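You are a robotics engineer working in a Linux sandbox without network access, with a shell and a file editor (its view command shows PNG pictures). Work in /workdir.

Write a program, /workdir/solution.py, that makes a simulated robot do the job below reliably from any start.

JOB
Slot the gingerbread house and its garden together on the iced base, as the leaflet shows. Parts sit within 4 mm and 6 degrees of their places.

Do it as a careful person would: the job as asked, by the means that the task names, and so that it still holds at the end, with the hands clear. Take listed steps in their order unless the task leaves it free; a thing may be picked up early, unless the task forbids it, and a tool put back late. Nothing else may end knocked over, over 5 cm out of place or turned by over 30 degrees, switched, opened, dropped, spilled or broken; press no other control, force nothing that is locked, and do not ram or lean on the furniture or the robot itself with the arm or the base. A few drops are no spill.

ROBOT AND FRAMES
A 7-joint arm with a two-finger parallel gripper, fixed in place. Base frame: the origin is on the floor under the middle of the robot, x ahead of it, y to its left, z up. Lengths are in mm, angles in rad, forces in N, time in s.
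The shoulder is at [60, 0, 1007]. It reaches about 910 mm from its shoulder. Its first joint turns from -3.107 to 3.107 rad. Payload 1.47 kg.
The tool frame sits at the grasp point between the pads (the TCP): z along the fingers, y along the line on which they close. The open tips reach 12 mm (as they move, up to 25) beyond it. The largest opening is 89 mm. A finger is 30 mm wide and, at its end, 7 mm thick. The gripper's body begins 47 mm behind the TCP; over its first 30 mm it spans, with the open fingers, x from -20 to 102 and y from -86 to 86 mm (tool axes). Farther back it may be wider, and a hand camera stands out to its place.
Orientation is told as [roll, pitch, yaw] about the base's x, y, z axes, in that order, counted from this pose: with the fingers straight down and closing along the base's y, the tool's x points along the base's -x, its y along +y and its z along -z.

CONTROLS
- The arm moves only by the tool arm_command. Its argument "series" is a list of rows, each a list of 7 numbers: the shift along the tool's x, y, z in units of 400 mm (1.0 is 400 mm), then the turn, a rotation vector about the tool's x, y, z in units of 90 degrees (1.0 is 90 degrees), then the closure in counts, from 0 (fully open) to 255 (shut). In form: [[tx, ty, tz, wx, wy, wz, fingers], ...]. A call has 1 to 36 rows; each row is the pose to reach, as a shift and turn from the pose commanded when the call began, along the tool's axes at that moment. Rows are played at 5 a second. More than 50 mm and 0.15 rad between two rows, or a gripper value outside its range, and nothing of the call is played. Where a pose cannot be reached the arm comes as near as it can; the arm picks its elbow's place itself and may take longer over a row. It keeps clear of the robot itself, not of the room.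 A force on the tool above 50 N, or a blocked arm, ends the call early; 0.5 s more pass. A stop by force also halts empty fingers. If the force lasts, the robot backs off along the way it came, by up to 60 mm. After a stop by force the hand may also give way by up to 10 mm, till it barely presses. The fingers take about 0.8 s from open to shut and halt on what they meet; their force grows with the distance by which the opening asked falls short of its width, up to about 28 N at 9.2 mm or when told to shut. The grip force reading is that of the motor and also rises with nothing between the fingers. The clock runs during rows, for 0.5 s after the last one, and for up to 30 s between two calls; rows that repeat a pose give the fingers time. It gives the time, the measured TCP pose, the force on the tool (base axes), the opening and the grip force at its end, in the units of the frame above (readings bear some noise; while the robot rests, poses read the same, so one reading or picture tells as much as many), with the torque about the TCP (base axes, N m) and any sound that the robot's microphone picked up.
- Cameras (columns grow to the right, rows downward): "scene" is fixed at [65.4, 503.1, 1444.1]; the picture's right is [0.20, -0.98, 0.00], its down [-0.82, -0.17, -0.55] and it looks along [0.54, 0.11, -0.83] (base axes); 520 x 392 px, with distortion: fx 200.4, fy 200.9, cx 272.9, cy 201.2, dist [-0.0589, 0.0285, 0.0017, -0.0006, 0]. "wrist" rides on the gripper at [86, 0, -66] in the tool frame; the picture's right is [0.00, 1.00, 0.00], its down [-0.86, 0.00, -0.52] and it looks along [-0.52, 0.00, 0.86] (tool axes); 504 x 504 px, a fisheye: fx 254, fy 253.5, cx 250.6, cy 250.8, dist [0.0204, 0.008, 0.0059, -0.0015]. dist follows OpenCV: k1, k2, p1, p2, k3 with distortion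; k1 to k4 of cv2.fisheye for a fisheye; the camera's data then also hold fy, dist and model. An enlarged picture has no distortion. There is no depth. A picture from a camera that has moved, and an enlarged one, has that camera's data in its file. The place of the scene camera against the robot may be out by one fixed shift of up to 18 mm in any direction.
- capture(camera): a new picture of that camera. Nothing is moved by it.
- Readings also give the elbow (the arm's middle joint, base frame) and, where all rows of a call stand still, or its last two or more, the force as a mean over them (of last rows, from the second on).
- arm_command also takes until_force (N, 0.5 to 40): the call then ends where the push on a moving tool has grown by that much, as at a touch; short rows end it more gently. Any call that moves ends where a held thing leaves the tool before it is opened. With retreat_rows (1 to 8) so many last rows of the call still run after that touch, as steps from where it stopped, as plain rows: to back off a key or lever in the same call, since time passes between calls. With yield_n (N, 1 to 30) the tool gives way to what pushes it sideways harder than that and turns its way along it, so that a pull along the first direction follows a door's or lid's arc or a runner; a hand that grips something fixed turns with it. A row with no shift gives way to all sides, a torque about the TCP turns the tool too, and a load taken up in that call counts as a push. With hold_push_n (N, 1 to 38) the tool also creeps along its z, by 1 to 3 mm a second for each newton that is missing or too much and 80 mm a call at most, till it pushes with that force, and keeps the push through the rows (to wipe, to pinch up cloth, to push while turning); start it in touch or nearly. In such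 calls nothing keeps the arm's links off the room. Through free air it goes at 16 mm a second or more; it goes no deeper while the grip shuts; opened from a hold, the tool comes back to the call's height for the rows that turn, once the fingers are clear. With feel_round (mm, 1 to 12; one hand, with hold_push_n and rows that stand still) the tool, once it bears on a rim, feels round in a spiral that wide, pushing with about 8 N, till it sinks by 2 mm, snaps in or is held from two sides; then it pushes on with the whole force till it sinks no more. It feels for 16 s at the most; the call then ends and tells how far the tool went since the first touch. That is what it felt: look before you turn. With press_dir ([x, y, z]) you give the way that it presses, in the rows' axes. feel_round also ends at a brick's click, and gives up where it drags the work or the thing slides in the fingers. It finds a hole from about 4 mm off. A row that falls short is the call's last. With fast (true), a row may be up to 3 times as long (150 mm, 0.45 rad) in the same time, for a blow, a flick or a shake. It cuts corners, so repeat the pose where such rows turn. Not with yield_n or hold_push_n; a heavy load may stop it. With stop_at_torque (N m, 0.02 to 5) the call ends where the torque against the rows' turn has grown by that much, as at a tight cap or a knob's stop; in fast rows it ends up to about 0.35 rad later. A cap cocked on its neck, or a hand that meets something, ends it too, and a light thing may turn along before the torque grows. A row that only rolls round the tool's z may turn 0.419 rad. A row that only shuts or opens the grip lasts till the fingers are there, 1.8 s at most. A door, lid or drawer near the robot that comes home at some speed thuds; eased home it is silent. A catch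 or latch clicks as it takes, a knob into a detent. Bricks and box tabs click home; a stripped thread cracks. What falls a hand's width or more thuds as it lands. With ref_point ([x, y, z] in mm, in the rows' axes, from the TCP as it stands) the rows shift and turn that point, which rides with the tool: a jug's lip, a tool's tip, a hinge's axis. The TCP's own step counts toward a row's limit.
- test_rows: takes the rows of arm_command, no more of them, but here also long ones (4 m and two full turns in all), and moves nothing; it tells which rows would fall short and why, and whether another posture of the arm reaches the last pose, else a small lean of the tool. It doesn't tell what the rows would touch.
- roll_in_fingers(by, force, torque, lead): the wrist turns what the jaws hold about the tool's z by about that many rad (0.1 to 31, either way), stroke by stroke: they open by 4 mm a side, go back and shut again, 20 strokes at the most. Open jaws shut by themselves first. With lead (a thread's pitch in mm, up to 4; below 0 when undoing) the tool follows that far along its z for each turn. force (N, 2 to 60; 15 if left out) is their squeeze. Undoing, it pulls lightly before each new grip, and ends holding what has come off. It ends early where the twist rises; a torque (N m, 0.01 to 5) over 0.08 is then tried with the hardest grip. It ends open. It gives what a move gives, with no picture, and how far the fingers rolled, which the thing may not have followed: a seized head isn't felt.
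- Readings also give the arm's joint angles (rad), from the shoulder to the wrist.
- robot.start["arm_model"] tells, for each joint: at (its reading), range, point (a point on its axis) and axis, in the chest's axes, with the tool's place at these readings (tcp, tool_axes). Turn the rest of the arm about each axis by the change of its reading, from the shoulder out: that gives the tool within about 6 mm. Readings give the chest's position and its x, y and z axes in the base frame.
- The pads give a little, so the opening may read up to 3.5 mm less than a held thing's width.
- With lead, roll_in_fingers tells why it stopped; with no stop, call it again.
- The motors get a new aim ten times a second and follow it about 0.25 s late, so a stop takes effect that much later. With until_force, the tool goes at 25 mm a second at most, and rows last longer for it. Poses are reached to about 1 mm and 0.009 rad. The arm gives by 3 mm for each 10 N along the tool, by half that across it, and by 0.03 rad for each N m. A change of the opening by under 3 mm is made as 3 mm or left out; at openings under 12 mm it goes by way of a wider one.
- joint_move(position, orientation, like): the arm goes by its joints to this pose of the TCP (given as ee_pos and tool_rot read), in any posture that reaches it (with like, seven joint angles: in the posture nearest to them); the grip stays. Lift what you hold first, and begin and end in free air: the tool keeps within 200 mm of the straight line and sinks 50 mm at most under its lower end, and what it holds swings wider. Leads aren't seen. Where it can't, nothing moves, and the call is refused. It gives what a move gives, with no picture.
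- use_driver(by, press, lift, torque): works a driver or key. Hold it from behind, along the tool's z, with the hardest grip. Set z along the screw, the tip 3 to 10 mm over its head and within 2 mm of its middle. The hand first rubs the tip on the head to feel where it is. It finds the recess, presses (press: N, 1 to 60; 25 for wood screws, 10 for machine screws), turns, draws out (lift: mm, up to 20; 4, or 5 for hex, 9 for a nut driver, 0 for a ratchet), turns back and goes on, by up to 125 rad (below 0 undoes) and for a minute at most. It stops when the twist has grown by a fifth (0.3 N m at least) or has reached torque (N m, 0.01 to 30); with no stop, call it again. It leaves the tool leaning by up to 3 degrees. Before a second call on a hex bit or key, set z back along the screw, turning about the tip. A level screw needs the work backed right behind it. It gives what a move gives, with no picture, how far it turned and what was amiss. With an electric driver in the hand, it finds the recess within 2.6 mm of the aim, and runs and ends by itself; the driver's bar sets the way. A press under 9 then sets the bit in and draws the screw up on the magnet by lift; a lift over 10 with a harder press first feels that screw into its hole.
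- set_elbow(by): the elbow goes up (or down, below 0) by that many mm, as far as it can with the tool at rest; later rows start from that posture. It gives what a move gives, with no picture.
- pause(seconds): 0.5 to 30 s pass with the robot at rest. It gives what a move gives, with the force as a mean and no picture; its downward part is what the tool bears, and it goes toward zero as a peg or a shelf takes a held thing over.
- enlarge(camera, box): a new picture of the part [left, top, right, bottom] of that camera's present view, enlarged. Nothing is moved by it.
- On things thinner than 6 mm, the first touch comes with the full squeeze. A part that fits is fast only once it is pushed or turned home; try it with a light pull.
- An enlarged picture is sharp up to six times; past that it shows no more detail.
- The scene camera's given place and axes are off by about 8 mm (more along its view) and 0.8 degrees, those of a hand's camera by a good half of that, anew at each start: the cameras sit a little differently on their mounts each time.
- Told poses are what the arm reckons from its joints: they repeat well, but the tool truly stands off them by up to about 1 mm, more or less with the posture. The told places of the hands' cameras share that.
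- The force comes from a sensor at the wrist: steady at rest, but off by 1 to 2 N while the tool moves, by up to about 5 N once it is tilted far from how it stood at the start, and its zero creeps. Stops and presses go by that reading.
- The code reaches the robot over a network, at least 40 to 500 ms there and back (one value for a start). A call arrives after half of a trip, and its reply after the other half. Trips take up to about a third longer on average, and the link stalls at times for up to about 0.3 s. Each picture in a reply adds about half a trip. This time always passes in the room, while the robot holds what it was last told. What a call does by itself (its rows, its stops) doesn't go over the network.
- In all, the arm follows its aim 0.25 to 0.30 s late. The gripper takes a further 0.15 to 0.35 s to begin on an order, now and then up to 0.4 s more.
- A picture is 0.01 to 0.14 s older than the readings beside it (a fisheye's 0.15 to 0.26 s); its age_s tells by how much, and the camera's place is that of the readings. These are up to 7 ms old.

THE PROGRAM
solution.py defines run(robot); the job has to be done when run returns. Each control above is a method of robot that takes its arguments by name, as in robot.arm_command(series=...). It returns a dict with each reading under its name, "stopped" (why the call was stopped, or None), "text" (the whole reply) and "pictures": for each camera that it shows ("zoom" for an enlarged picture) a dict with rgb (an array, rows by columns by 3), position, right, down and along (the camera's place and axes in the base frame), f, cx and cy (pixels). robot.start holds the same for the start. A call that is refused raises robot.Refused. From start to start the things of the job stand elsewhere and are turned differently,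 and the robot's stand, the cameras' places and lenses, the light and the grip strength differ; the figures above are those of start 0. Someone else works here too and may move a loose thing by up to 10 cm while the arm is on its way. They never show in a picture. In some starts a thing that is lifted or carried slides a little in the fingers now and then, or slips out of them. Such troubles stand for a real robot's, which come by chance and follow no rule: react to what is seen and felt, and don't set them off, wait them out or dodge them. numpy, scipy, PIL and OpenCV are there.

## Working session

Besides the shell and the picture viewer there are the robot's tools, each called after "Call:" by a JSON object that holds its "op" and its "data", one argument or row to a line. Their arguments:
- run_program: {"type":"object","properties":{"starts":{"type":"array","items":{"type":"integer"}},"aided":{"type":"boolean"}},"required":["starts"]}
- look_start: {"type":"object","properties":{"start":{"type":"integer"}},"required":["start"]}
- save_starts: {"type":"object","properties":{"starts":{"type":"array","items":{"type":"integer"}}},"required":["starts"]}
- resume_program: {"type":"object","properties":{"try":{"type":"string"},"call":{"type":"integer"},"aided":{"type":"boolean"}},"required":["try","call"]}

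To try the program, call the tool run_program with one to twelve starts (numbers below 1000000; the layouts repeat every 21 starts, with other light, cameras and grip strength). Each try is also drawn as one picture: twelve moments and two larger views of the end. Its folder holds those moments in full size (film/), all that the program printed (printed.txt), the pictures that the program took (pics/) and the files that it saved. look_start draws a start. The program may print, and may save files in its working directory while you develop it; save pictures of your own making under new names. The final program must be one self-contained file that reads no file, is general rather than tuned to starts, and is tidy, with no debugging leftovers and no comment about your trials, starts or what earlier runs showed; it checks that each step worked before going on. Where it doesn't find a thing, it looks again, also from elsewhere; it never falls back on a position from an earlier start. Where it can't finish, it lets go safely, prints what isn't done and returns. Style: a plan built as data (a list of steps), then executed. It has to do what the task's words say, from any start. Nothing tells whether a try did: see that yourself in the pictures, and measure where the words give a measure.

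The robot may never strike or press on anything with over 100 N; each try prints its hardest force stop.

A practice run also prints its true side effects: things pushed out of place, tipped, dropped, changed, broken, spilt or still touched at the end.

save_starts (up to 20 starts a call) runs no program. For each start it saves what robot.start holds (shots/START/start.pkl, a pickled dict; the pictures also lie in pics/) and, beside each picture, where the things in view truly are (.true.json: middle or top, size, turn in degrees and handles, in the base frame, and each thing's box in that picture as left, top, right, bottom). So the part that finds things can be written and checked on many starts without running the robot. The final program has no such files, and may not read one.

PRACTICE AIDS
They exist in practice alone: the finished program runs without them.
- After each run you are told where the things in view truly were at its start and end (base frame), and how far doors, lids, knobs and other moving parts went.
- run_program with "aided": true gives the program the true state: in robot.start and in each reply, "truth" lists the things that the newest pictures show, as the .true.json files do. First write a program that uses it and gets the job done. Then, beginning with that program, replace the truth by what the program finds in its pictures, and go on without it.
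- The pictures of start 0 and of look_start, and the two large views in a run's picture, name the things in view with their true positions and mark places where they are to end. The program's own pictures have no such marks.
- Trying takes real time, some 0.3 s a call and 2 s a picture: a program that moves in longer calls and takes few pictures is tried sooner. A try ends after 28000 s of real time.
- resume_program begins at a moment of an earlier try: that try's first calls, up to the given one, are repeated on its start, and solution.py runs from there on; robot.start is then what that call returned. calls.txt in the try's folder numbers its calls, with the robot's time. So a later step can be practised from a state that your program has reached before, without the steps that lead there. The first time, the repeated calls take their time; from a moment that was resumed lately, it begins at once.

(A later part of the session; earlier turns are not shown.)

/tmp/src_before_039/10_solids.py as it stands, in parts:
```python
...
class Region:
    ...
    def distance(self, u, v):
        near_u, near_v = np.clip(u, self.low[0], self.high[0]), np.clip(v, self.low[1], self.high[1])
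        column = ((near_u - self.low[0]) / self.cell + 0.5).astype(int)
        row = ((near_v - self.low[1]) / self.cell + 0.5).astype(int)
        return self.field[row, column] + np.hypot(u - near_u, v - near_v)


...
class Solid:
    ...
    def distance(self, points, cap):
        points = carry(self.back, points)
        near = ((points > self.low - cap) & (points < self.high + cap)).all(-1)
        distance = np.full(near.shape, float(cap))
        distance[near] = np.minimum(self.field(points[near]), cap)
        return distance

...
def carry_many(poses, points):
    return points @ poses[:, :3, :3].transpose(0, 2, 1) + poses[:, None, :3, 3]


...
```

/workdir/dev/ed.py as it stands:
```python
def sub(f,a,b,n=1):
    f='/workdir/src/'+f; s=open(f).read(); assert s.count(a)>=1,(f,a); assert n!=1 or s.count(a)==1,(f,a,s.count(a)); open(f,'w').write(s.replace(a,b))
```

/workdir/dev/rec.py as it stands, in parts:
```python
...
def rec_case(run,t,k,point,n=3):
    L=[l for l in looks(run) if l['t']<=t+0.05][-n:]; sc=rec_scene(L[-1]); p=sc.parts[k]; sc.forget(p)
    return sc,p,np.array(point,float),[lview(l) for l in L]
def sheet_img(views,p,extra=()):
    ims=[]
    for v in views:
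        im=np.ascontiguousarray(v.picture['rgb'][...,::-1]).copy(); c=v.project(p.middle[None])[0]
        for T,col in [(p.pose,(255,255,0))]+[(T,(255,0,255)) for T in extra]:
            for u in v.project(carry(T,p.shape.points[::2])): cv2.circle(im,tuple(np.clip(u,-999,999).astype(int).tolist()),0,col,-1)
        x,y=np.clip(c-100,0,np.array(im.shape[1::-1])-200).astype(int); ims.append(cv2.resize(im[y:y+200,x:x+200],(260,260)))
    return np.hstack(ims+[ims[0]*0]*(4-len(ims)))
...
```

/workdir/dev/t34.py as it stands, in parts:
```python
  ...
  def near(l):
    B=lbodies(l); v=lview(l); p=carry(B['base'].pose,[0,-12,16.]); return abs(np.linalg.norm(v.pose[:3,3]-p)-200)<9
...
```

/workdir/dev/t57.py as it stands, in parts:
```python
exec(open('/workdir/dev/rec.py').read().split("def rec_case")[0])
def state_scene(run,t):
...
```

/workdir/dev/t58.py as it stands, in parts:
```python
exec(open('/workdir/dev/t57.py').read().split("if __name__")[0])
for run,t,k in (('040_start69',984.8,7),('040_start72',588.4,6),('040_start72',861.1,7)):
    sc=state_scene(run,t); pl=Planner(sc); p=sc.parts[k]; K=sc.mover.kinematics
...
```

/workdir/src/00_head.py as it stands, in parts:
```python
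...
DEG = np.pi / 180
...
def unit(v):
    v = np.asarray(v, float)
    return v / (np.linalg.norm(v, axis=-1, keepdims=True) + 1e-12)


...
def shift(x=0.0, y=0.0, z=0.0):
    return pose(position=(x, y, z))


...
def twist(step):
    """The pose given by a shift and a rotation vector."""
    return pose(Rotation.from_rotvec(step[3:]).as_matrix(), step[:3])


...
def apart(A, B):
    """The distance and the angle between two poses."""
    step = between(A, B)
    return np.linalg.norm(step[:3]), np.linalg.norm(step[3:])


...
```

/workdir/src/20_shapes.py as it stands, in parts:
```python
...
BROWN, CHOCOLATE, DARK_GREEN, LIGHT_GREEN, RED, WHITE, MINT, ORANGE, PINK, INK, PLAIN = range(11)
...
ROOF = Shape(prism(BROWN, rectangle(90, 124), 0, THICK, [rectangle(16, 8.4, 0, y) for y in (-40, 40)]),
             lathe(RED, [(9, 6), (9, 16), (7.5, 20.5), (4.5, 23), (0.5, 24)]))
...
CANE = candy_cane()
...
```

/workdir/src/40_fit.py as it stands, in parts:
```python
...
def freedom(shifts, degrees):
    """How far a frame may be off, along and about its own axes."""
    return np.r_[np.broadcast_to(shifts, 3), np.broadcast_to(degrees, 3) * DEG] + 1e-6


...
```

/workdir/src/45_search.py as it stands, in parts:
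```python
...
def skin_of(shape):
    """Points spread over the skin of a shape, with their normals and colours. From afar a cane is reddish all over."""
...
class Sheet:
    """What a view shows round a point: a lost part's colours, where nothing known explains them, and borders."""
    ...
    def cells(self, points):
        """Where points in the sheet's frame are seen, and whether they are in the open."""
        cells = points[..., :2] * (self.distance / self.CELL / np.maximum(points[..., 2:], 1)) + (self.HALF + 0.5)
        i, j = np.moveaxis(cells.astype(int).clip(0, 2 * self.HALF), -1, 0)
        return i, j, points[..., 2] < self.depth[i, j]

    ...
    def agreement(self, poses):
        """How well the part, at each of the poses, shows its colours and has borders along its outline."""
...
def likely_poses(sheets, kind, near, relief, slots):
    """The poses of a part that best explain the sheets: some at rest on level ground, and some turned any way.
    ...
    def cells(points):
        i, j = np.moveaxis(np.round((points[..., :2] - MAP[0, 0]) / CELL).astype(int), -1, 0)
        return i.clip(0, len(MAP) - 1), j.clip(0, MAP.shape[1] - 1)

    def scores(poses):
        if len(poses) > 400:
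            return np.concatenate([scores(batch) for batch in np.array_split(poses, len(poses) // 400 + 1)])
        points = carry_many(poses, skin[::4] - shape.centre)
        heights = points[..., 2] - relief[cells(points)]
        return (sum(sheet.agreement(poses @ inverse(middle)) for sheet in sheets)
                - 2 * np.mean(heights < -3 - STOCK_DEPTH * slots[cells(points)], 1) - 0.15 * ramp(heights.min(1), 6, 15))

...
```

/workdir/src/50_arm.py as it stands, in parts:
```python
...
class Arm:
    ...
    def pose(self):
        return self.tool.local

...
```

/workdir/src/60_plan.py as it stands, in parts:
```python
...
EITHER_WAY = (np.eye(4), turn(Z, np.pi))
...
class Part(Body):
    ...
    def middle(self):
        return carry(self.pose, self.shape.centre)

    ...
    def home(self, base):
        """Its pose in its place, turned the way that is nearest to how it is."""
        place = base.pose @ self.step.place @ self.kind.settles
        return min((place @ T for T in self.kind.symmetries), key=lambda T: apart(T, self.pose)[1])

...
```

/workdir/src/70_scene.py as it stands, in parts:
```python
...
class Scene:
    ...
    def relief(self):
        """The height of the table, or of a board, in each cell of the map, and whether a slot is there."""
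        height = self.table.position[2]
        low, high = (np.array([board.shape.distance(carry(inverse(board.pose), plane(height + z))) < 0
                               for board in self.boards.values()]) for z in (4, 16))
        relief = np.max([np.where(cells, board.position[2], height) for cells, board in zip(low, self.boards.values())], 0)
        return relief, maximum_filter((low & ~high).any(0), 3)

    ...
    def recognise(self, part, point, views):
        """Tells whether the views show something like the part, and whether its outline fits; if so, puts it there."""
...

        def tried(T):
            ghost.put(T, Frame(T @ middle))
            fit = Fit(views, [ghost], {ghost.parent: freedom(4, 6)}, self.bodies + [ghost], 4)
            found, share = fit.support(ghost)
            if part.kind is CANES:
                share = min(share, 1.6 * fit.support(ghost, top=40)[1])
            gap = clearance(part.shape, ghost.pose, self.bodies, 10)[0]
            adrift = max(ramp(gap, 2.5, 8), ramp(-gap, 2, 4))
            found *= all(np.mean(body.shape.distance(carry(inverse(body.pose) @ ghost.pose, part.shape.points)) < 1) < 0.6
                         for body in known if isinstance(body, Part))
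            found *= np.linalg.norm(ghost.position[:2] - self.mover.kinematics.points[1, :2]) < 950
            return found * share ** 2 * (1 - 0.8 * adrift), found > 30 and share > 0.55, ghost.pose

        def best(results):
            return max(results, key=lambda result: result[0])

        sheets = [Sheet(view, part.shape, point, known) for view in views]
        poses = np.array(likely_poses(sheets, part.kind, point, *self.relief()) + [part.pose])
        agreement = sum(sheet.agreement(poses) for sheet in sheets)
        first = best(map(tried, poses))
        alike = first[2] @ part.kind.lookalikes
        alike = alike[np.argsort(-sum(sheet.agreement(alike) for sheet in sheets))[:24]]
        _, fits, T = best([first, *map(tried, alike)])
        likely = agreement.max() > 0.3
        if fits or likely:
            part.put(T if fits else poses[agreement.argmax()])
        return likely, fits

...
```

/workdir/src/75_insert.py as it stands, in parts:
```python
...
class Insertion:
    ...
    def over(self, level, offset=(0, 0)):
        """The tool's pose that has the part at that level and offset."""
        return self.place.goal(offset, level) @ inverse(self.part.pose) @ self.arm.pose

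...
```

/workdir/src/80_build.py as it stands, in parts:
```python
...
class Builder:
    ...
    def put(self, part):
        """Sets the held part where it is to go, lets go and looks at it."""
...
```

```bash
cd /workdir && cat src/45_search.py | sed -n 95,227p; cat src/40_fit.py
```

```text
                     ((along * along).sum(2), (along * across).sum(2), (across * across).sum(2), seen))
    return np.array([np.sqrt(np.maximum((a + c) / 2 - np.hypot((a - c) / 2, b), 0)), seen])


@lru_cache(maxsize=None)
def skin_of(shape):
    """Points spread over the skin of a shape, with their normals and colours. From afar a cane is reddish all over."""
    points = np.random.default_rng(0).uniform(shape.low - 1, shape.high + 1, (60000, 3))
    points = points[np.abs(shape.distance(points)) < 0.4][:160]
    nearest = np.argmin([solid.distance(points, 3) + 0.3 * (solid.colour == PLAIN) for solid in shape.solids], 0)
    colours = np.array([RED if shape is CANE else solid.colour for solid in shape.solids])[nearest]
    slopes = [shape.distance(points + step) - shape.distance(points - step) for step in 0.6 * np.eye(3)]
    return np.float32(points), np.float32(unit(np.stack(slopes, -1))), np.minimum(colours, WHITE)


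class Sheet:
    """What a view shows round a point: a lost part's colours, where nothing known explains them, and borders."""

    CELL, HALF = 1.5, 110

    def __init__(self, view, shape, near, known):
        eye = view.pose[:3, 3]
        sight, self.distance = unit(near - eye), np.linalg.norm(near - eye)
        right = unit(np.cross(sight, view.pose[:3, 1]))
        self.frame, self.shape = pose(np.c_[right, np.cross(sight, right), sight], eye), shape
        steps = np.arange(-self.HALF, self.HALF + 1) * self.CELL
        points = carry(self.frame, np.stack(np.meshgrid(steps, steps, self.distance, indexing="ij"), -1)[:, :, 0])
        places = view.project(points)
        depth, expected = (column.reshape(len(steps), -1) for column in view.trace(points.reshape(-1, 3), known))
        seen = view.shows(places, 6) & (view.sample(places, view.cover([view.hand], 2)) == 0)
        seen[[0, -1]] = seen[:, [0, -1]] = False
        self.depth = np.float32(minimum_filter(depth * (unit(points - eye) @ sight), 3) + 3)
        pixels = view.sample(places, cv2.GaussianBlur(view.pixels, None, 1))
        self.evidence = np.zeros((WHITE + 1,) + seen.shape, np.float32)
        for colour in set(skin_of(shape)[2]) - {WHITE}:
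            looks_like = (PINK, BROWN) if shape is CANE else (colour,)
            like = minimum_filter(maximum_filter(likeness(looks_like[0], pixels), 5), 3)
            like -= grey_opening(np.maximum(like, ~seen), int(2 * shape.radius / self.CELL))
            explained = maximum_filter(np.isin(expected, (colour, PLAIN, *looks_like)), 3)
            self.evidence[colour] = np.clip(2 * like - 1, shape.gloss - 1, np.where(explained, 0.15, 1)) * seen
        slopes = np.array(np.gradient(np.log(pixels + 0.1), axis=(0, 1)))
        strength = np.sqrt((slopes ** 2).sum((0, 3))) + 1e-6
        square = np.linalg.norm(np.tensordot(circle(1, count=16)[:8], slopes, 1), axis=3) / strength
        borders = np.float32(ramp(strength, 0.03, 0.3) * square ** 6 * seen)
        self.borders = (borders - uniform_filter(borders, (1, 9, 9))) * shape.clarity ** 2

    def cells(self, points):
        """Where points in the sheet's frame are seen, and whether they are in the open."""
        cells = points[..., :2] * (self.distance / self.CELL / np.maximum(points[..., 2:], 1)) + (self.HALF + 0.5)
        i, j = np.moveaxis(cells.astype(int).clip(0, 2 * self.HALF), -1, 0)
        return i, j, points[..., 2] < self.depth[i, j]

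    def speaks_for(self, points):
        i, j, clear = self.cells(carry(inverse(self.frame), points))
        return self.evidence[list(set(skin_of(self.shape)[2]) - {WHITE})].max(0)[i, j] * clear

    def agreement(self, poses):
        """How well the part, at each of the poses, shows its colours and has borders along its outline."""
        points, normals, colours = skin_of(self.shape)
        poses = np.float32(inverse(self.frame) @ poses)
        points, normals = carry_many(poses, points), normals @ poses[:, :3, :3].transpose(0, 2, 1)
        facing = -(normals @ np.float32(unit(points[:, 0]))[..., None])[..., 0]
        sectors = np.round(np.arctan2(normals[..., 1], normals[..., 0]) * (8 / np.pi)).astype(int) % 8
        i, j, clear = self.cells(points)
        return (clear * (self.evidence[colours, i, j] * np.maximum(facing, 0)
                         + 2 * self.borders[sectors, i, j] * np.maximum(1 - 3 * np.abs(facing), 0))).mean(1)


def likely_poses(sheets, kind, near, relief, slots):
    """The poses of a part that best explain the sheets: some at rest on level ground, and some turned any way.

    The relief holds the height of the ground in each cell of the map, and slots tells where it has one.
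    """
    rng, shape, count = np.random.default_rng(0), kind.shape, 20000
    middle, skin = shift(*shape.centre), skin_of(shape)[0]
    cloud = rng.uniform((*near[:2] - 150, relief.min()), (*near[:2] + 150, relief.min() + 150), (10 * count, 3))
    says = np.array([sheet.speaks_for(cloud) for sheet in sheets], float)
    coloured = np.exp(2.5 * says.sum(0)) * (says.max(0) > 0) + 1e-9
    close = np.exp(-np.sum((cloud - near) ** 2, 1) / 25 ** 2)
    seeds = rng.choice(cloud, count, p=0.75 * coloured / coloured.sum() + 0.25 * close / close.sum())
    level = rng.choice([turn(Z, yaw * DEG) @ stood(shape, rest) for yaw in range(0, 360, 5) for rest in kind.rests], count)
    askew = np.tile(np.eye(4), (count, 1, 1))
    askew[:, :3, :3] = Rotation.from_quat(rng.normal(size=(count, 4))).as_matrix()

    def cells(points):
        i, j = np.moveaxis(np.round((points[..., :2] - MAP[0, 0]) / CELL).astype(int), -1, 0)
        return i.clip(0, len(MAP) - 1), j.clip(0, MAP.shape[1] - 1)

    def scores(poses):
        if len(poses) > 400:
            return np.concatenate([scores(batch) for batch in np.array_split(poses, len(poses) // 400 + 1)])
        points = carry_many(poses, skin[::4] - shape.centre)
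        heights = points[..., 2] - relief[cells(points)]
        return (sum(sheet.agreement(poses @ inverse(middle)) for sheet in sheets)
                - 2 * np.mean(heights < -3 - STOCK_DEPTH * slots[cells(points)], 1) - 0.15 * ramp(heights.min(1), 6, 15))

    found = []
    for poses, free, wanted in ((level, np.array([1, 1, 0, 0, 0, 1]), 4), (askew, np.ones(6), 5)):
        touching = carry_many(poses, rng.choice(skin, (count, 1)))[:, 0]
        poses[:, :3, 3] += (seeds - touching) * free[:3]
        poses = poses @ middle
        poses[:, 2, 3] += relief[cells(poses[:, :3, 3])] * (1 - free[2])
        poses = poses[np.argsort(-scores(poses))[:200]]
        for size in np.geomspace(1, 0.1, 14):
            steps = rng.normal(size=(len(poses), 24, 6)) * free * size * freedom(0.15 * shape.radius, 14)
            steps[:, 0] = 0
            tries = poses[:, None].repeat(24, 1)
            tries[..., :3, :3] = (Rotation.from_rotvec(steps[..., 3:].reshape(-1, 3)).as_matrix().reshape(-1, 24, 3, 3)
                                  @ tries[..., :3, :3])
            tries[..., :3, 3] += steps[..., :3]
            poses = tries[np.arange(len(poses)), scores(tries.reshape(-1, 4, 4)).reshape(-1, 24).argmax(1)]
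        best = []
        for T in poses[np.argsort(-scores(poses))] @ inverse(middle):
            outline = carry(T, shape.points[::10])
            if all(shape.distance(carry(inverse(other), outline), 20).max() > 0.15 * shape.radius for other in best):
                best.append(T)
            if len(best) == wanted:
                break
        found += best
    return found


def grey_gains(pixels):
    """The gains that make the bright, pale ones among these pixels grey."""
    pixels = pixels.reshape(-1, 3).astype(float)
    pale = pixels[(pixels.max(1) < 250) & (np.ptp(pixels, axis=1) < 0.3 * pixels.max(1))]
    if len(pale) < 20:
        return np.ones(3)
    bright = pale[pale.sum(1) >= np.percentile(pale.sum(1), 70)]
    colour = np.median(bright / bright.mean(1, keepdims=True), axis=0)
    return colour.mean() / colour


# ---------------------------------------------------------------------------------------------
# Measuring poses by fitting outlines to pictures
# ---------------------------------------------------------------------------------------------

def freedom(shifts, degrees):
    """How far a frame may be off, along and about its own axes."""
    return np.r_[np.broadcast_to(shifts, 3), np.broadcast_to(degrees, 3) * DEG] + 1e-6


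class Outline:
    """The part of a body's outline that a view should show, and where the picture has it.

    A bright ground eats into an outline and a dark one adds to it: it has grown by that many mm.
    """

    def __init__(self, view, body, scenery, growth):
        self.view, self.body, self.growth = view, body, growth
        T, edges, eye = body.pose, body.shape.edges, view.pose[:3, 3]
        rays = unit(edges.points - carry(inverse(T), eye))
        left, right = (edges.left * rays).sum(1), (edges.right * rays).sum(1)
        across = np.cross(edges.tangents, rays)
        keep = (left * right < 0) & (np.linalg.norm(across, axis=1) > 0.25) & (edges.colours != PLAIN)
        keep &= view.shows(view.project(carry(T, edges.points)), 6)
        outward = unit(across * np.sign((across * (edges.left + edges.right)).sum(1))[:, None])[keep]
        points, colours = edges.points[keep], edges.colours[keep]
        distance = np.linalg.norm(carry(T, points) - eye, axis=1)
        depth, behind = view.trace(carry(T, points + 0.8 * outward), scenery)
        clear = (depth > distance - 1) & ((behind != colours) | (colours == WHITE))
        depth, behind = view.trace(carry(T, points - 1.5 * outward), [b for b in scenery if b is not body])
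        clear &= (depth > distance - 1) & ((behind != colours) | (colours == WHITE))
        self.points, self.outward, self.colours = body.as_seen(points[clear]), outward[clear], colours[clear]
        self.tangents = edges.tangents[keep][clear]
        self.places = self.normals = self.scales = self.weights = None

    def search(self, reach):
        """Looks for each edge point in the picture, up to reach mm to either side."""
        view, T, points = self.view, self.body.pose, self.points + self.growth * self.outward
        places = view.project(carry(T, points))
        along = unit(view.project(carry(T, points + 0.1 * self.tangents)) - places)
        normals = along[:, ::-1] * (1, -1)
        scales = ((view.project(carry(T, points + 0.1 * self.outward)) - places) * normals).sum(1) / 0.1
        normals, scales = normals * np.sign(scales)[:, None], np.abs(scales)
        span = np.clip(reach * scales, 1.5, 70)
        offsets = np.arange(-np.ceil(span.max()) - 6, np.ceil(span.max()) + 6.1, 0.5)
        line = places[:, None] + offsets[:, None] * normals[:, None]
        profile = sum(view.sample(line + k * along[:, None]) for k in (-1, 0, 1)) / 3
        slope = np.linalg.norm(gaussian_filter1d(profile, 1.6, axis=1, order=1), axis=2)
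        like = np.zeros(slope.shape)
        for colour in np.unique(self.colours):
            like[self.colours == colour] = likeness(colour, profile[self.colours == colour])
        brightness = profile.min(2)
        inner = np.where((offsets < 0) & (offsets > -span[:, None] - 6), brightness, 0).max(1, keepdims=True)
        like *= np.where(self.colours[:, None] == WHITE, ramp(brightness / (inner + 0.01), 0.65, 0.85), 1)
        like = uniform_filter1d(like, 4, axis=1)
        peak = (slope >= np.roll(slope, 1, 1)) & (slope > np.roll(slope, -1, 1))
        border = np.maximum(np.roll(like, 5, 1) * (1 - np.roll(like, -6, 1)), self.body.shape.gloss)
        score = peak * ramp(slope, 0.008, 0.05) * border
        score *= (np.abs(offsets) <= span[:, None]) * view.shows(line, 3)
        best = np.argmax(score * (1 - 0.6 * (offsets / span[:, None]) ** 2), 1).clip(1, len(offsets) - 2)
        rows = np.arange(len(best))
        before, at, after = (slope[rows, best + k] for k in (-1, 0, 1))
        found = offsets[best] + 0.25 * np.clip((before - after) / (before - 2 * at + after - 1e-9), -1, 1)
        self.places, self.normals, self.scales = places + found[:, None] * normals, normals, scales + 1e-6
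        self.weights = ramp(score[rows, best], 0.08, 0.5)

    def misses(self):
        """By how many pixels each edge point misses, and how that changes as the point shifts."""
        points = carry(self.body.pose, self.points + self.growth * self.outward)
        places = self.view.project(points + np.r_[np.zeros((1, 3)), 0.01 * np.eye(3)][:, None])
        offsets = ((places - self.places) * self.normals).sum(2)
        return points, offsets[0], (offsets[1:] - offsets[0]).T / 0.01

    def matched(self):
        return self.weights * (np.abs(self.misses()[1]) < 0.6 + 0.45 * self.scales)


class Fit:
    """Moves the free frames till the bodies' outlines lie on the edges in the views.

    An edge has no say in a shift that hardly moves it, such as a shift along a plate seen edge on.
    """

    FAINT, GROWTH = 0.12, 0.15

    def __init__(self, views, bodies, free, scenery, reach, priors=None):
        self.free, self.before = free, {frame: frame.local for frame in free}
        self.priors = self.before | (priors or {})
        self.outlines = []
        reaches = [reach * 0.55 ** k for k in range(8) if reach * 0.55 ** k > 0.8] + [0.7, 0.7]
        for k, reach in enumerate(reaches):
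            if k % 2 == 0:
                growths = {(outline.view, outline.body): outline.growth for outline in self.outlines}
                outlines = [Outline(*pair, scenery, growths.get(pair, 0)) for pair in product(views, bodies)]
                self.outlines = [outline for outline in outlines if len(outline.points) > 3]
            for outline in self.outlines:
                outline.search(reach)
            for tolerance in (0.6, 0.3, 0.2, 0.15):
                self.improve(reach * tolerance)

    def improve(self, tolerance):
        frames, growths = list(self.free), [outline.growth for outline in self.outlines]
        stiffness = np.concatenate([self.free[frame] for frame in frames] + [[self.GROWTH] * len(growths)]) ** -2
        information = np.diag(stiffness)
        pull = stiffness * np.concatenate([between(self.priors[frame], frame.local) for frame in frames] + [growths])
        for outline, which in zip(self.outlines, np.eye(len(growths))):
            points, misses, slopes = outline.misses()
            rates = np.zeros((len(points), len(frames), 6))
            for k, frame in enumerate(frames):
                view = outline.view
                sign = outline.body.rides_on(frame) - (view.carrier.rides_on(frame) or frame is view.camera)
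                if sign:
                    T = view.pose if frame is view.camera else frame.pose
                    own = slopes @ T[:3, :3]
                    own *= np.abs(unit(own)) > self.FAINT
                    rates[:, k] = sign * np.c_[own, np.cross(carry(inverse(T), points), own)]
            rates = np.c_[rates.reshape(len(points), -1), np.outer(outline.scales, which)]
            weights = outline.weights / (1 + (misses / (0.3 + tolerance * outline.scales)) ** 2) ** 2
            weights = weights / (0.7 + 0.2 * outline.scales) ** 2
            information += rates.T @ (weights[:, None] * rates)
            pull += rates.T @ (weights * misses)
        steps, grown = np.split(np.linalg.solve(information, -pull), [6 * len(frames)])
        for frame, step in zip(frames, steps.reshape(-1, 6)):
            frame.local = frame.local @ twist(step)
        for outline, step in zip(self.outlines, grown):
            outline.growth = np.clip(outline.growth + step, -0.7, 0.4)

    def undo(self, frames=None):
        for frame in self.free if frames is None else frames:
            frame.local = self.before[frame]

    def support(self, body, top=np.inf):
        """How many of the body's edge points, up to that height on it, were found in place, and what share that is."""
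        matches = [outline.matched()[outline.points[:, 2] < top] for outline in self.outlines if outline.body is body]
        matches = np.concatenate(matches + [[0]])
        return matches.sum(), matches.mean() / body.shape.clarity

    def finds(self, body):
        found, share = self.support(body)
        return found >= 15 and share >= 0.4

    def doubts(self, body):
        """Tells whether a view that should show much of the body doesn't."""
        return any(outline.matched().mean() < 0.3 * body.shape.clarity
                   for outline in self.outlines if outline.body is body and len(outline.points) >= 40)
```

```bash
cd /workdir && cat dev/rec.py | head -70; cat dev/drops.py dev/which.py dev/b39.py
```

```text
exec(open('/workdir/dev/lay.py').read())
def rec_scene(l):
    B=lbodies(l); sc=Scene.__new__(Scene); sc.table=B['table']; sc.boards={k:B[k] for k in ('base','rack','tray')}; sc.base=B['base']
    sc.parts=[Part(s,B[s.label].pose if s.label in B else np.eye(4)) for s in PLAN]
    sc.bodies=[b for b in B.values() if b.name not in [s.label for s in PLAN]]+[p for p in sc.parts if p.name in B]
    return sc
def rec_case(run,t,k,point,n=3):
    L=[l for l in looks(run) if l['t']<=t+0.05][-n:]; sc=rec_scene(L[-1]); p=sc.parts[k]; sc.forget(p)
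    return sc,p,np.array(point,float),[lview(l) for l in L]
def sheet_img(views,p,extra=()):
    ims=[]
    for v in views:
        im=np.ascontiguousarray(v.picture['rgb'][...,::-1]).copy(); c=v.project(p.middle[None])[0]
        for T,col in [(p.pose,(255,255,0))]+[(T,(255,0,255)) for T in extra]:
            for u in v.project(carry(T,p.shape.points[::2])): cv2.circle(im,tuple(np.clip(u,-999,999).astype(int).tolist()),0,col,-1)
        x,y=np.clip(c-100,0,np.array(im.shape[1::-1])-200).astype(int); ims.append(cv2.resize(im[y:y+200,x:x+200],(260,260)))
    return np.hstack(ims+[ims[0]*0]*(4-len(ims)))
CASES=[('038_start23',1477.9,13,(560,272,788),4),('038_start23',1506.7,13,(554,346,763),4),('038_start23',1582.0,13,(546,352,768),3),('038_start23',1602.5,13,(552,345,768),4),
 ('038_start26',1485.3,13,(405,-97,768),3),('038_start26',1506.0,13,(394,-88,788),4),('038_start26',1594.8,13,(397,-85,768),3),('038_start25',1576.5,15,(495,290,768),3),
 ('035_start0',1078.5,13,(550,194,768),3),('036_start4',2603.5,13,(474,-154,768),3),('036_start6',5819.2,13,(434,-63,768),3)]
if __name__=='__main__':
    out=[]
    for i in map(int,sys.argv[1:]):
        sc,p,point,views=rec_case(*CASES[i]); t0=time.time(); r=sc.recognise(p,point,views); print(i,r,p.middle.round(),p.pose[:3,2],'%.0fs'%(time.time()-t0)); out.append(sheet_img(views,p))
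    cv2.imwrite('v/a.png',np.vstack(out[:4]))

# ---- bench: lets each part go once on its way ----
DEV.update(limit=6500, dropped=set(), drop_steps=range(17), drop_span=(2.5, 6.5), seed=0)
_pick = Builder.pick
def _pick2(self, part, transfer):
    k = self.scene.parts.index(part)
    DEV['arm_drop'] = k if k in DEV['drop_steps'] and k not in DEV['dropped'] else None
    _pick(self, part, transfer)
Builder.pick = _pick2
_hold = Hold.__init__
def _hold2(self, *a):
    _hold(self, *a); k = DEV.get('arm_drop')
    if k is not None:
        rng = np.random.default_rng([k, DEV['seed'], int(abs(DEV['B'].arm.robot.start['chest position'][2] * 10 + DEV['B'].base.position[0] // 5))])
        DEV['drop_at'] = DEV['t'] + rng.uniform(*DEV['drop_span']); DEV['dropped'].add(k); DEV['arm_drop'] = None
Hold.__init__ = _hold2
_getattr = _Robot.__getattr__
def _getattr2(s, name):
    g = _getattr(s, name)
    if name != 'arm_command': return g
    def h(**k):
        rows, arm = k['series'], DEV['B'].arm
        if DEV.get('drop_at') is None: return g(**k)
        j = max(int((DEV['drop_at'] - DEV['t']) / 0.2) - 2, 0)
        if j >= len(rows): return g(**k)
        DEV['drop_at'] = None
        if arm.grip_force < 1 or k.get('until_force'): return g(**k)
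        g(series=rows[:j] + [r[:6] + [Arm.counts(arm.opening + 14)] for r in (rows + rows[-1:] * 5)[j:j + 5]])
        r = dict(g(series=[[0] * 6 + [arm.closure]] * 2)); r['stopped'] = 'INJECTED drop, left the tool'
        return r
    return h
_Robot.__getattr__ = _getattr2

_TAB = {0: [455, 37, 1048], 1: [434, 306, 1012], 2: [268, 304, 1006], 3: [-37, 462, 1066], 4: [282, 231, 1002], 5: [179, 341, 1088], 6: [242, 392, 1017], 7: [447, 291, 1020], 8: [137, 434, 1083], 9: [454, 82, 1087], 10: [346, 143, 1065]}
def which(robot):
    return min(_TAB, key=lambda i: np.linalg.norm(np.subtract(_TAB[i], robot.start['ee_pos'])))

_init3 = Builder.__init__
def _init4(self, robot):
    _init3(self, robot); n = which(robot)
    DEV['drop_steps'] = [[3, 13], [4, 14], [3, 14], [4, 13], [3, 11], [4, 13], [3, 14], [4, 12], [3, 13], [4, 14], [3, 13]][n]
    LOG('LAYOUT', n, DEV['drop_steps'])
Builder.__init__ = _init4
DEV.update(limit=2300, drop_span=(2.6, 4.0), seed=2)
```

```bash
cd /workdir && python3 - <<'E'
import sys; sys.path.insert(0,'/workdir/dev')
from ed import sub
sub('45_search.py','''def likely_poses(sheets, kind, near, relief, slots):
    """The poses of a part that best explain the sheets: some at rest on level ground, and some turned any way.

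''','''def likely_poses(sheets, kind, near, homes, relief, slots):
    """The poses of a part that best explain the sheets: at rest on level ground, turned any way, or askew in a home.

''')
sub('45_search.py','''    found = []
    for poses, free, wanted in ((level, np.array([1, 1, 0, 0, 0, 1]), 4), (askew, np.ones(6), 5)):
        touching = carry_many(poses, rng.choice(skin, (count, 1)))[:, 0]
        poses[:, :3, 3] += (seeds - touching) * free[:3]
        poses = poses @ middle
        poses[:, 2, 3] += relief[cells(poses[:, :3, 3])] * (1 - free[2])
        poses = poses[np.argsort(-scores(poses))[:200]]
        for size in np.geomspace(1, 0.1, 14):
''','''    def sown(poses, free):
        poses[:, :3, 3] += (seeds - carry_many(poses, rng.choice(skin, (count, 1)))[:, 0]) * free[:3]
        poses = poses @ middle
        poses[:, 2, 3] += relief[cells(poses[:, :3, 3])] * (1 - free[2])
        return poses

    on_ground, anyhow, found = np.array([1, 1, 0, 0, 0, 1]), np.ones(6), []
    searches = [(sown(level, on_ground), on_ground, 1, 4), (sown(askew, anyhow), anyhow, 1, 5)]
    searches += [(np.array([T @ middle @ twist(move) for move in rng.normal(size=(3000, 6)) * freedom(5, 8)]), anyhow, 0.3, 2)
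                 for T in homes if np.linalg.norm(T[:2, 3] - near[:2]) < 120]
    for poses, free, boldness, wanted in searches:
        poses = poses[np.argsort(-scores(poses))[:int(200 * boldness)]]
        for size in np.geomspace(boldness, 0.1 * boldness, 14):
''')
sub('70_scene.py','''        poses = np.array(likely_poses(sheets, part.kind, point, *self.relief()) + [part.pose])
''','''        step = part.step
        homes = [self.base.pose @ step.place] + ([self.boards[step.board].pose @ step.stock] if step.board else [])
        poses = np.array(likely_poses(sheets, part.kind, point, homes, *self.relief()) + [part.pose])
''')
E
./build.sh dev/hooks.py; cat > dev/t59.py <<'E'
exec(open('/workdir/dev/rec.py').read().split("if __name__")[0])
C=[('040_start69',1364.1,7,(429,80,768),3),('040_start69',1390.9,7,(446,104,823),4),('040_start69',1467.8,7,(473,120,768),3),('040_start69',2053.0,7,(422,80,768),3),('040_start69',2152.5,7,(473,121,768),3),('040_start69',2185.3,7,(442,99,817),4)]
out=[]
for i in map(int,sys.argv[1:]):
    sc,p,point,views=rec_case(*C[i]); p.put(shift(2000,0,0)); t0=time.time(); r=sc.recognise(p,point,views); print(i,r,p.middle.round(),p.pose[:3,2].round(2),'%.0fs'%(time.time()-t0)); out.append(sheet_img(views,p))
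cv2.imwrite('v/a.png',np.vstack(out[:4]))
E
python3 dev/t59.py 0 1 2 3 4 5
```

```text
Traceback (most recent call last):
  File "/workdir/dev/t59.py", line 5, in <module>
    sc,p,point,views=rec_case(*C[i]); p.put(shift(2000,0,0)); t0=time.time(); r=sc.recognise(p,point,views); print(i,r,p.middle.round(),p.pose[:3,2].round(2),'%.0fs'%(time.time()-t0)); out.append(sheet_img(views,p))
                                                                                ~~~~~~~~~~~~^^^^^^^^^^^^^^^
  File "/workdir/src/70_scene.py", line 527, in recognise
    first = best(map(tried, poses))
  File "/workdir/src/70_scene.py", line 520, in best
    return max(results, key=lambda result: result[0])
  File "/workdir/src/70_scene.py", line 516, in tried
    found *= np.linalg.norm(ghost.position[:2] - self.mover.kinematics.points[1, :2]) < 950
                                                 ^^^^^^^^^^
AttributeError: 'Scene' object has no attribute 'mover'
```

```bash
cd /workdir && sed -i "s|^    sc.parts=\[Part(s,B\[s.label\]|    sc.mover=FakeMover(); sc.mover.kinematics=Kinematics(pickle.load(open('/workdir/runs/040_start69/states.pkl','rb'))[0]['start'])\n&|" dev/rec.py && python3 dev/t59.py 0 1 2 3 4 5
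```

```text
0 (np.True_, np.False_) [414.  85. 836.] [-0.82 -0.13  0.55] 14s
1 (np.True_, np.False_) [418.  81. 844.] [-0.81 -0.06  0.58] 18s
2 (np.True_, np.False_) [440.  81. 843.] [-0.87 -0.13  0.47] 14s
3 (np.True_, np.True_) [422.  79. 841.] [-0.66 -0.12  0.74] 14s
4 (np.True_, np.False_) [438.  97. 811.] [ 0.85  0.13 -0.51] 14s
5 (np.True_, np.False_) [431. 102. 813.] [ 0.71  0.28 -0.64] 17s
```

View /workdir/v/a.png

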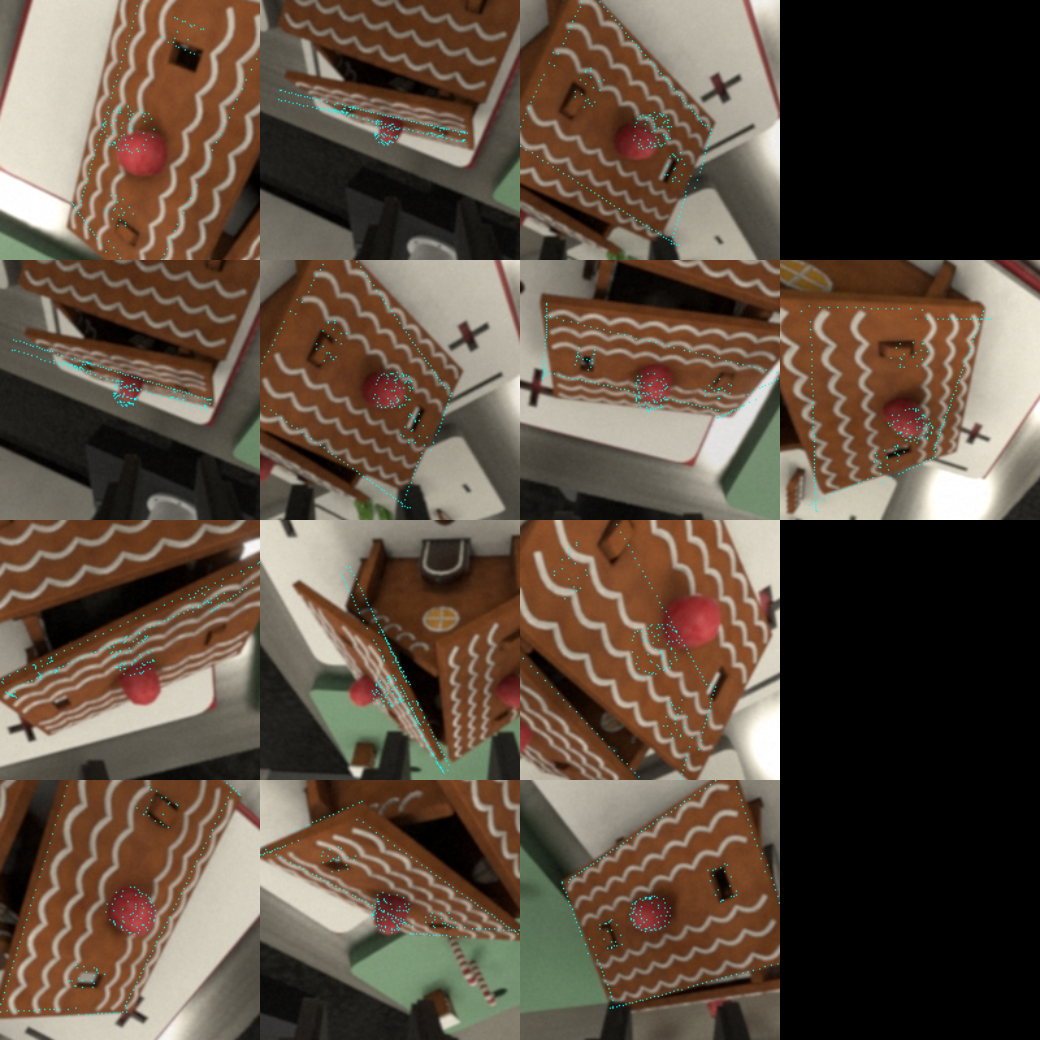

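```bash
cd /workdir && cat > dev/t60.py <<'E'
exec(open('/workdir/dev/t59.py').read().split("out=[]")[0])
sc,p,point,views=rec_case(*C[3]); p.put(shift(2000,0,0)); sc.recognise(p,point,views); TRUE=p.pose
def skin2(shape, n):
    points = np.random.default_rng(0).uniform(shape.low - 1, shape.high + 1, (60000, 3))
    points = points[np.abs(shape.distance(points)) < 0.4]
    nearest = np.argmin([solid.distance(points, 3) + 0.3 * (solid.colour == PLAIN) for solid in shape.solids], 0)
    colours = np.array([solid.colour for solid in shape.solids])[nearest]
    k=np.random.default_rng(0).permutation(np.r_[np.flatnonzero(colours==RED)[:n],np.flatnonzero(colours!=RED)[:160-n]]); points,colours=points[k],colours[k]
    slopes = [shape.distance(points + step) - shape.distance(points - step) for step in 0.6 * np.eye(3)]
    return np.float32(points), np.float32(unit(np.stack(slopes, -1))), np.minimum(colours, WHITE)
print((skin_of(ROOF)[2]==RED).sum())
for n in (30,50):
  S=skin2(ROOF,n); skin_of=lambda shape: S
  for i in (0,1,2,4,5):
    sc,p,point,views=rec_case(*C[i]); known=[b for b in sc.bodies if b is not sc.table]
    sheets=[Sheet(v,p.shape,point,known) for v in views]
    P=np.array(likely_poses(sheets,p.kind,point,[sc.base.pose@p.step.place],*sc.relief())+[TRUE])
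    a=sum(s.agreement(P) for s in sheets)
    print(n,i,a.round(2)[4:],[np.round(min(apart(TRUE@F,T)[0]+apart(TRUE@F,T)[1]/DEG for F in EITHER_WAY)) .item() for T in P[4:-1]],flush=True)
E
python3 dev/t60.py
```

```text
2
30 0 [0.43 0.56 0.41 0.41 0.41 0.65 0.62 0.52] [186.0, 9.0, 189.0, 203.0, 209.0, 13.0, 7.0]
30 1 [0.69 0.63 0.63 0.48 0.47 0.76 0.74 0.64] [5.0, 24.0, 17.0, 95.0, 210.0, 14.0, 23.0]
30 2 [0.52 0.38 0.52 0.49 0.34 0.58 0.54 0.45] [11.0, 99.0, 14.0, 91.0, 192.0, 4.0, 22.0]
30 4 [0.44 0.52 0.51 0.37 0.33 0.6  0.56 0.43] [91.0, 10.0, 16.0, 55.0, 191.0, 6.0, 19.0]
30 5 [0.68 0.68 0.66 0.51 0.65 0.82 0.79 0.67] [14.0, 91.0, 20.0, 76.0, 75.0, 13.0, 9.0]
50 0 [0.65 0.57 0.62 0.47 0.6  0.69 0.66 0.62] [12.0, 80.0, 23.0, 75.0, 66.0, 5.0, 10.0]
50 1 [0.87 0.82 0.8  0.79 0.78 0.86 0.85 0.79] [13.0, 15.0, 29.0, 95.0, 79.0, 12.0, 9.0]
50 2 [0.7  0.64 0.58 0.45 0.56 0.69 0.67 0.53] [92.0, 80.0, 21.0, 85.0, 37.0, 7.0, 24.0]
50 4 [0.65 0.6  0.59 0.59 0.58 0.71 0.69 0.54] [7.0, 80.0, 94.0, 22.0, 83.0, 5.0, 19.0]
50 5 [0.87 0.82 0.82 0.8  0.79 0.94 0.91 0.8 ] [4.0, 69.0, 81.0, 89.0, 22.0, 12.0, 11.0]
```

```bash
cd /workdir && python3 - <<'E'
import sys; sys.path.insert(0,'/workdir/dev')
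from ed import sub
sub('45_search.py','''    """Points spread over the skin of a shape, with their normals and colours. From afar a cane is reddish all over."""
    points = np.random.default_rng(0).uniform(shape.low - 1, shape.high + 1, (60000, 3))
    points = points[np.abs(shape.distance(points)) < 0.4][:160]
    nearest = np.argmin([solid.distance(points, 3) + 0.3 * (solid.colour == PLAIN) for solid in shape.solids], 0)
    colours = np.array([RED if shape is CANE else solid.colour for solid in shape.solids])[nearest]
''','''    """Points on the skin of a shape, with their normals and colours.

    Red stands out, so it gets more than its share. From afar a cane is reddish all over.
    """
    rng = np.random.default_rng(0)
    points = rng.uniform(shape.low - 1, shape.high + 1, (90000, 3))
    points = points[np.abs(shape.distance(points)) < 0.4]
    nearest = np.argmin([solid.distance(points, 3) + 0.3 * (solid.colour == PLAIN) for solid in shape.solids], 0)
    colours = np.array([RED if shape is CANE else solid.colour for solid in shape.solids])[nearest]
    chosen = np.argsort(rng.random(len(points)) / np.where(colours == RED, 8, 1))[:160]
    points, colours = points[chosen], colours[chosen]
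''')
sub('70_scene.py','''self.bodies + [ghost], 4)''','''self.bodies + [ghost], reach)''')
sub('70_scene.py','''        def tried(T):
''','''        def tried(T, reach=4):
''')
sub('70_scene.py','''        _, fits, T = best([first, *map(tried, alike)])
''','''        result = best([first, *map(tried, alike)])
        _, fits, T = result if result[1] else best([result] + [tried(T, 0.12 * part.shape.radius + 3) for T in poses])
''')
E
./build.sh dev/hooks.py; python3 dev/t59.py 0 1 2 3 4 5; python3 dev/rec.py 0 2 4 7 8
```

```text
0 (np.True_, np.True_) [422.  80. 841.] [-0.67 -0.11  0.74] 14s
1 (np.True_, np.True_) [422.  80. 840.] [-0.67 -0.11  0.74] 19s
2 (np.True_, np.False_) [423.  80. 840.] [-0.75 -0.16  0.64] 19s
3 (np.True_, np.True_) [422.  79. 841.] [-0.67 -0.12  0.73] 14s
4 (np.True_, np.True_) [422.  79. 841.] [-0.66 -0.12  0.75] 15s
5 (np.True_, np.True_) [422.  79. 841.] [-0.65 -0.12  0.75] 19s
0 (np.True_, np.False_) [541. 359. 757.] [-0.68 -0.09  0.73] 31s
2 (np.True_, np.True_) [538. 351. 757.] [ 0.87 -0.08 -0.49] 19s
4 (np.True_, np.True_) [ 399. -102.  782.] [0.09 0.09 0.99] 21s
7 (np.True_, np.True_) [502. 311. 766.] [-0.02  0.    1.  ] 11sTraceback (most recent call last):
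  File "/workdir/dev/rec.py", line 25, in <module>
    sc,p,point,views=rec_case(*CASES[i]); t0=time.time(); r=sc.recognise(p,point,views); print(i,r,p.middle.round(),p.pose[:3,2],'%.0fs'%(time.time()-t0)); out.append(sheet_img(views,p))
                     ~~~~~~~~^^^^^^^^^^^
  File "/workdir/dev/rec.py", line 10, in rec_case
    return sc,p,np.array(point,float),[lview(l) for l in L]
                                       ~~~~~^^^
  File "<string>", line 49, in lview
KeyError: 'file'
```

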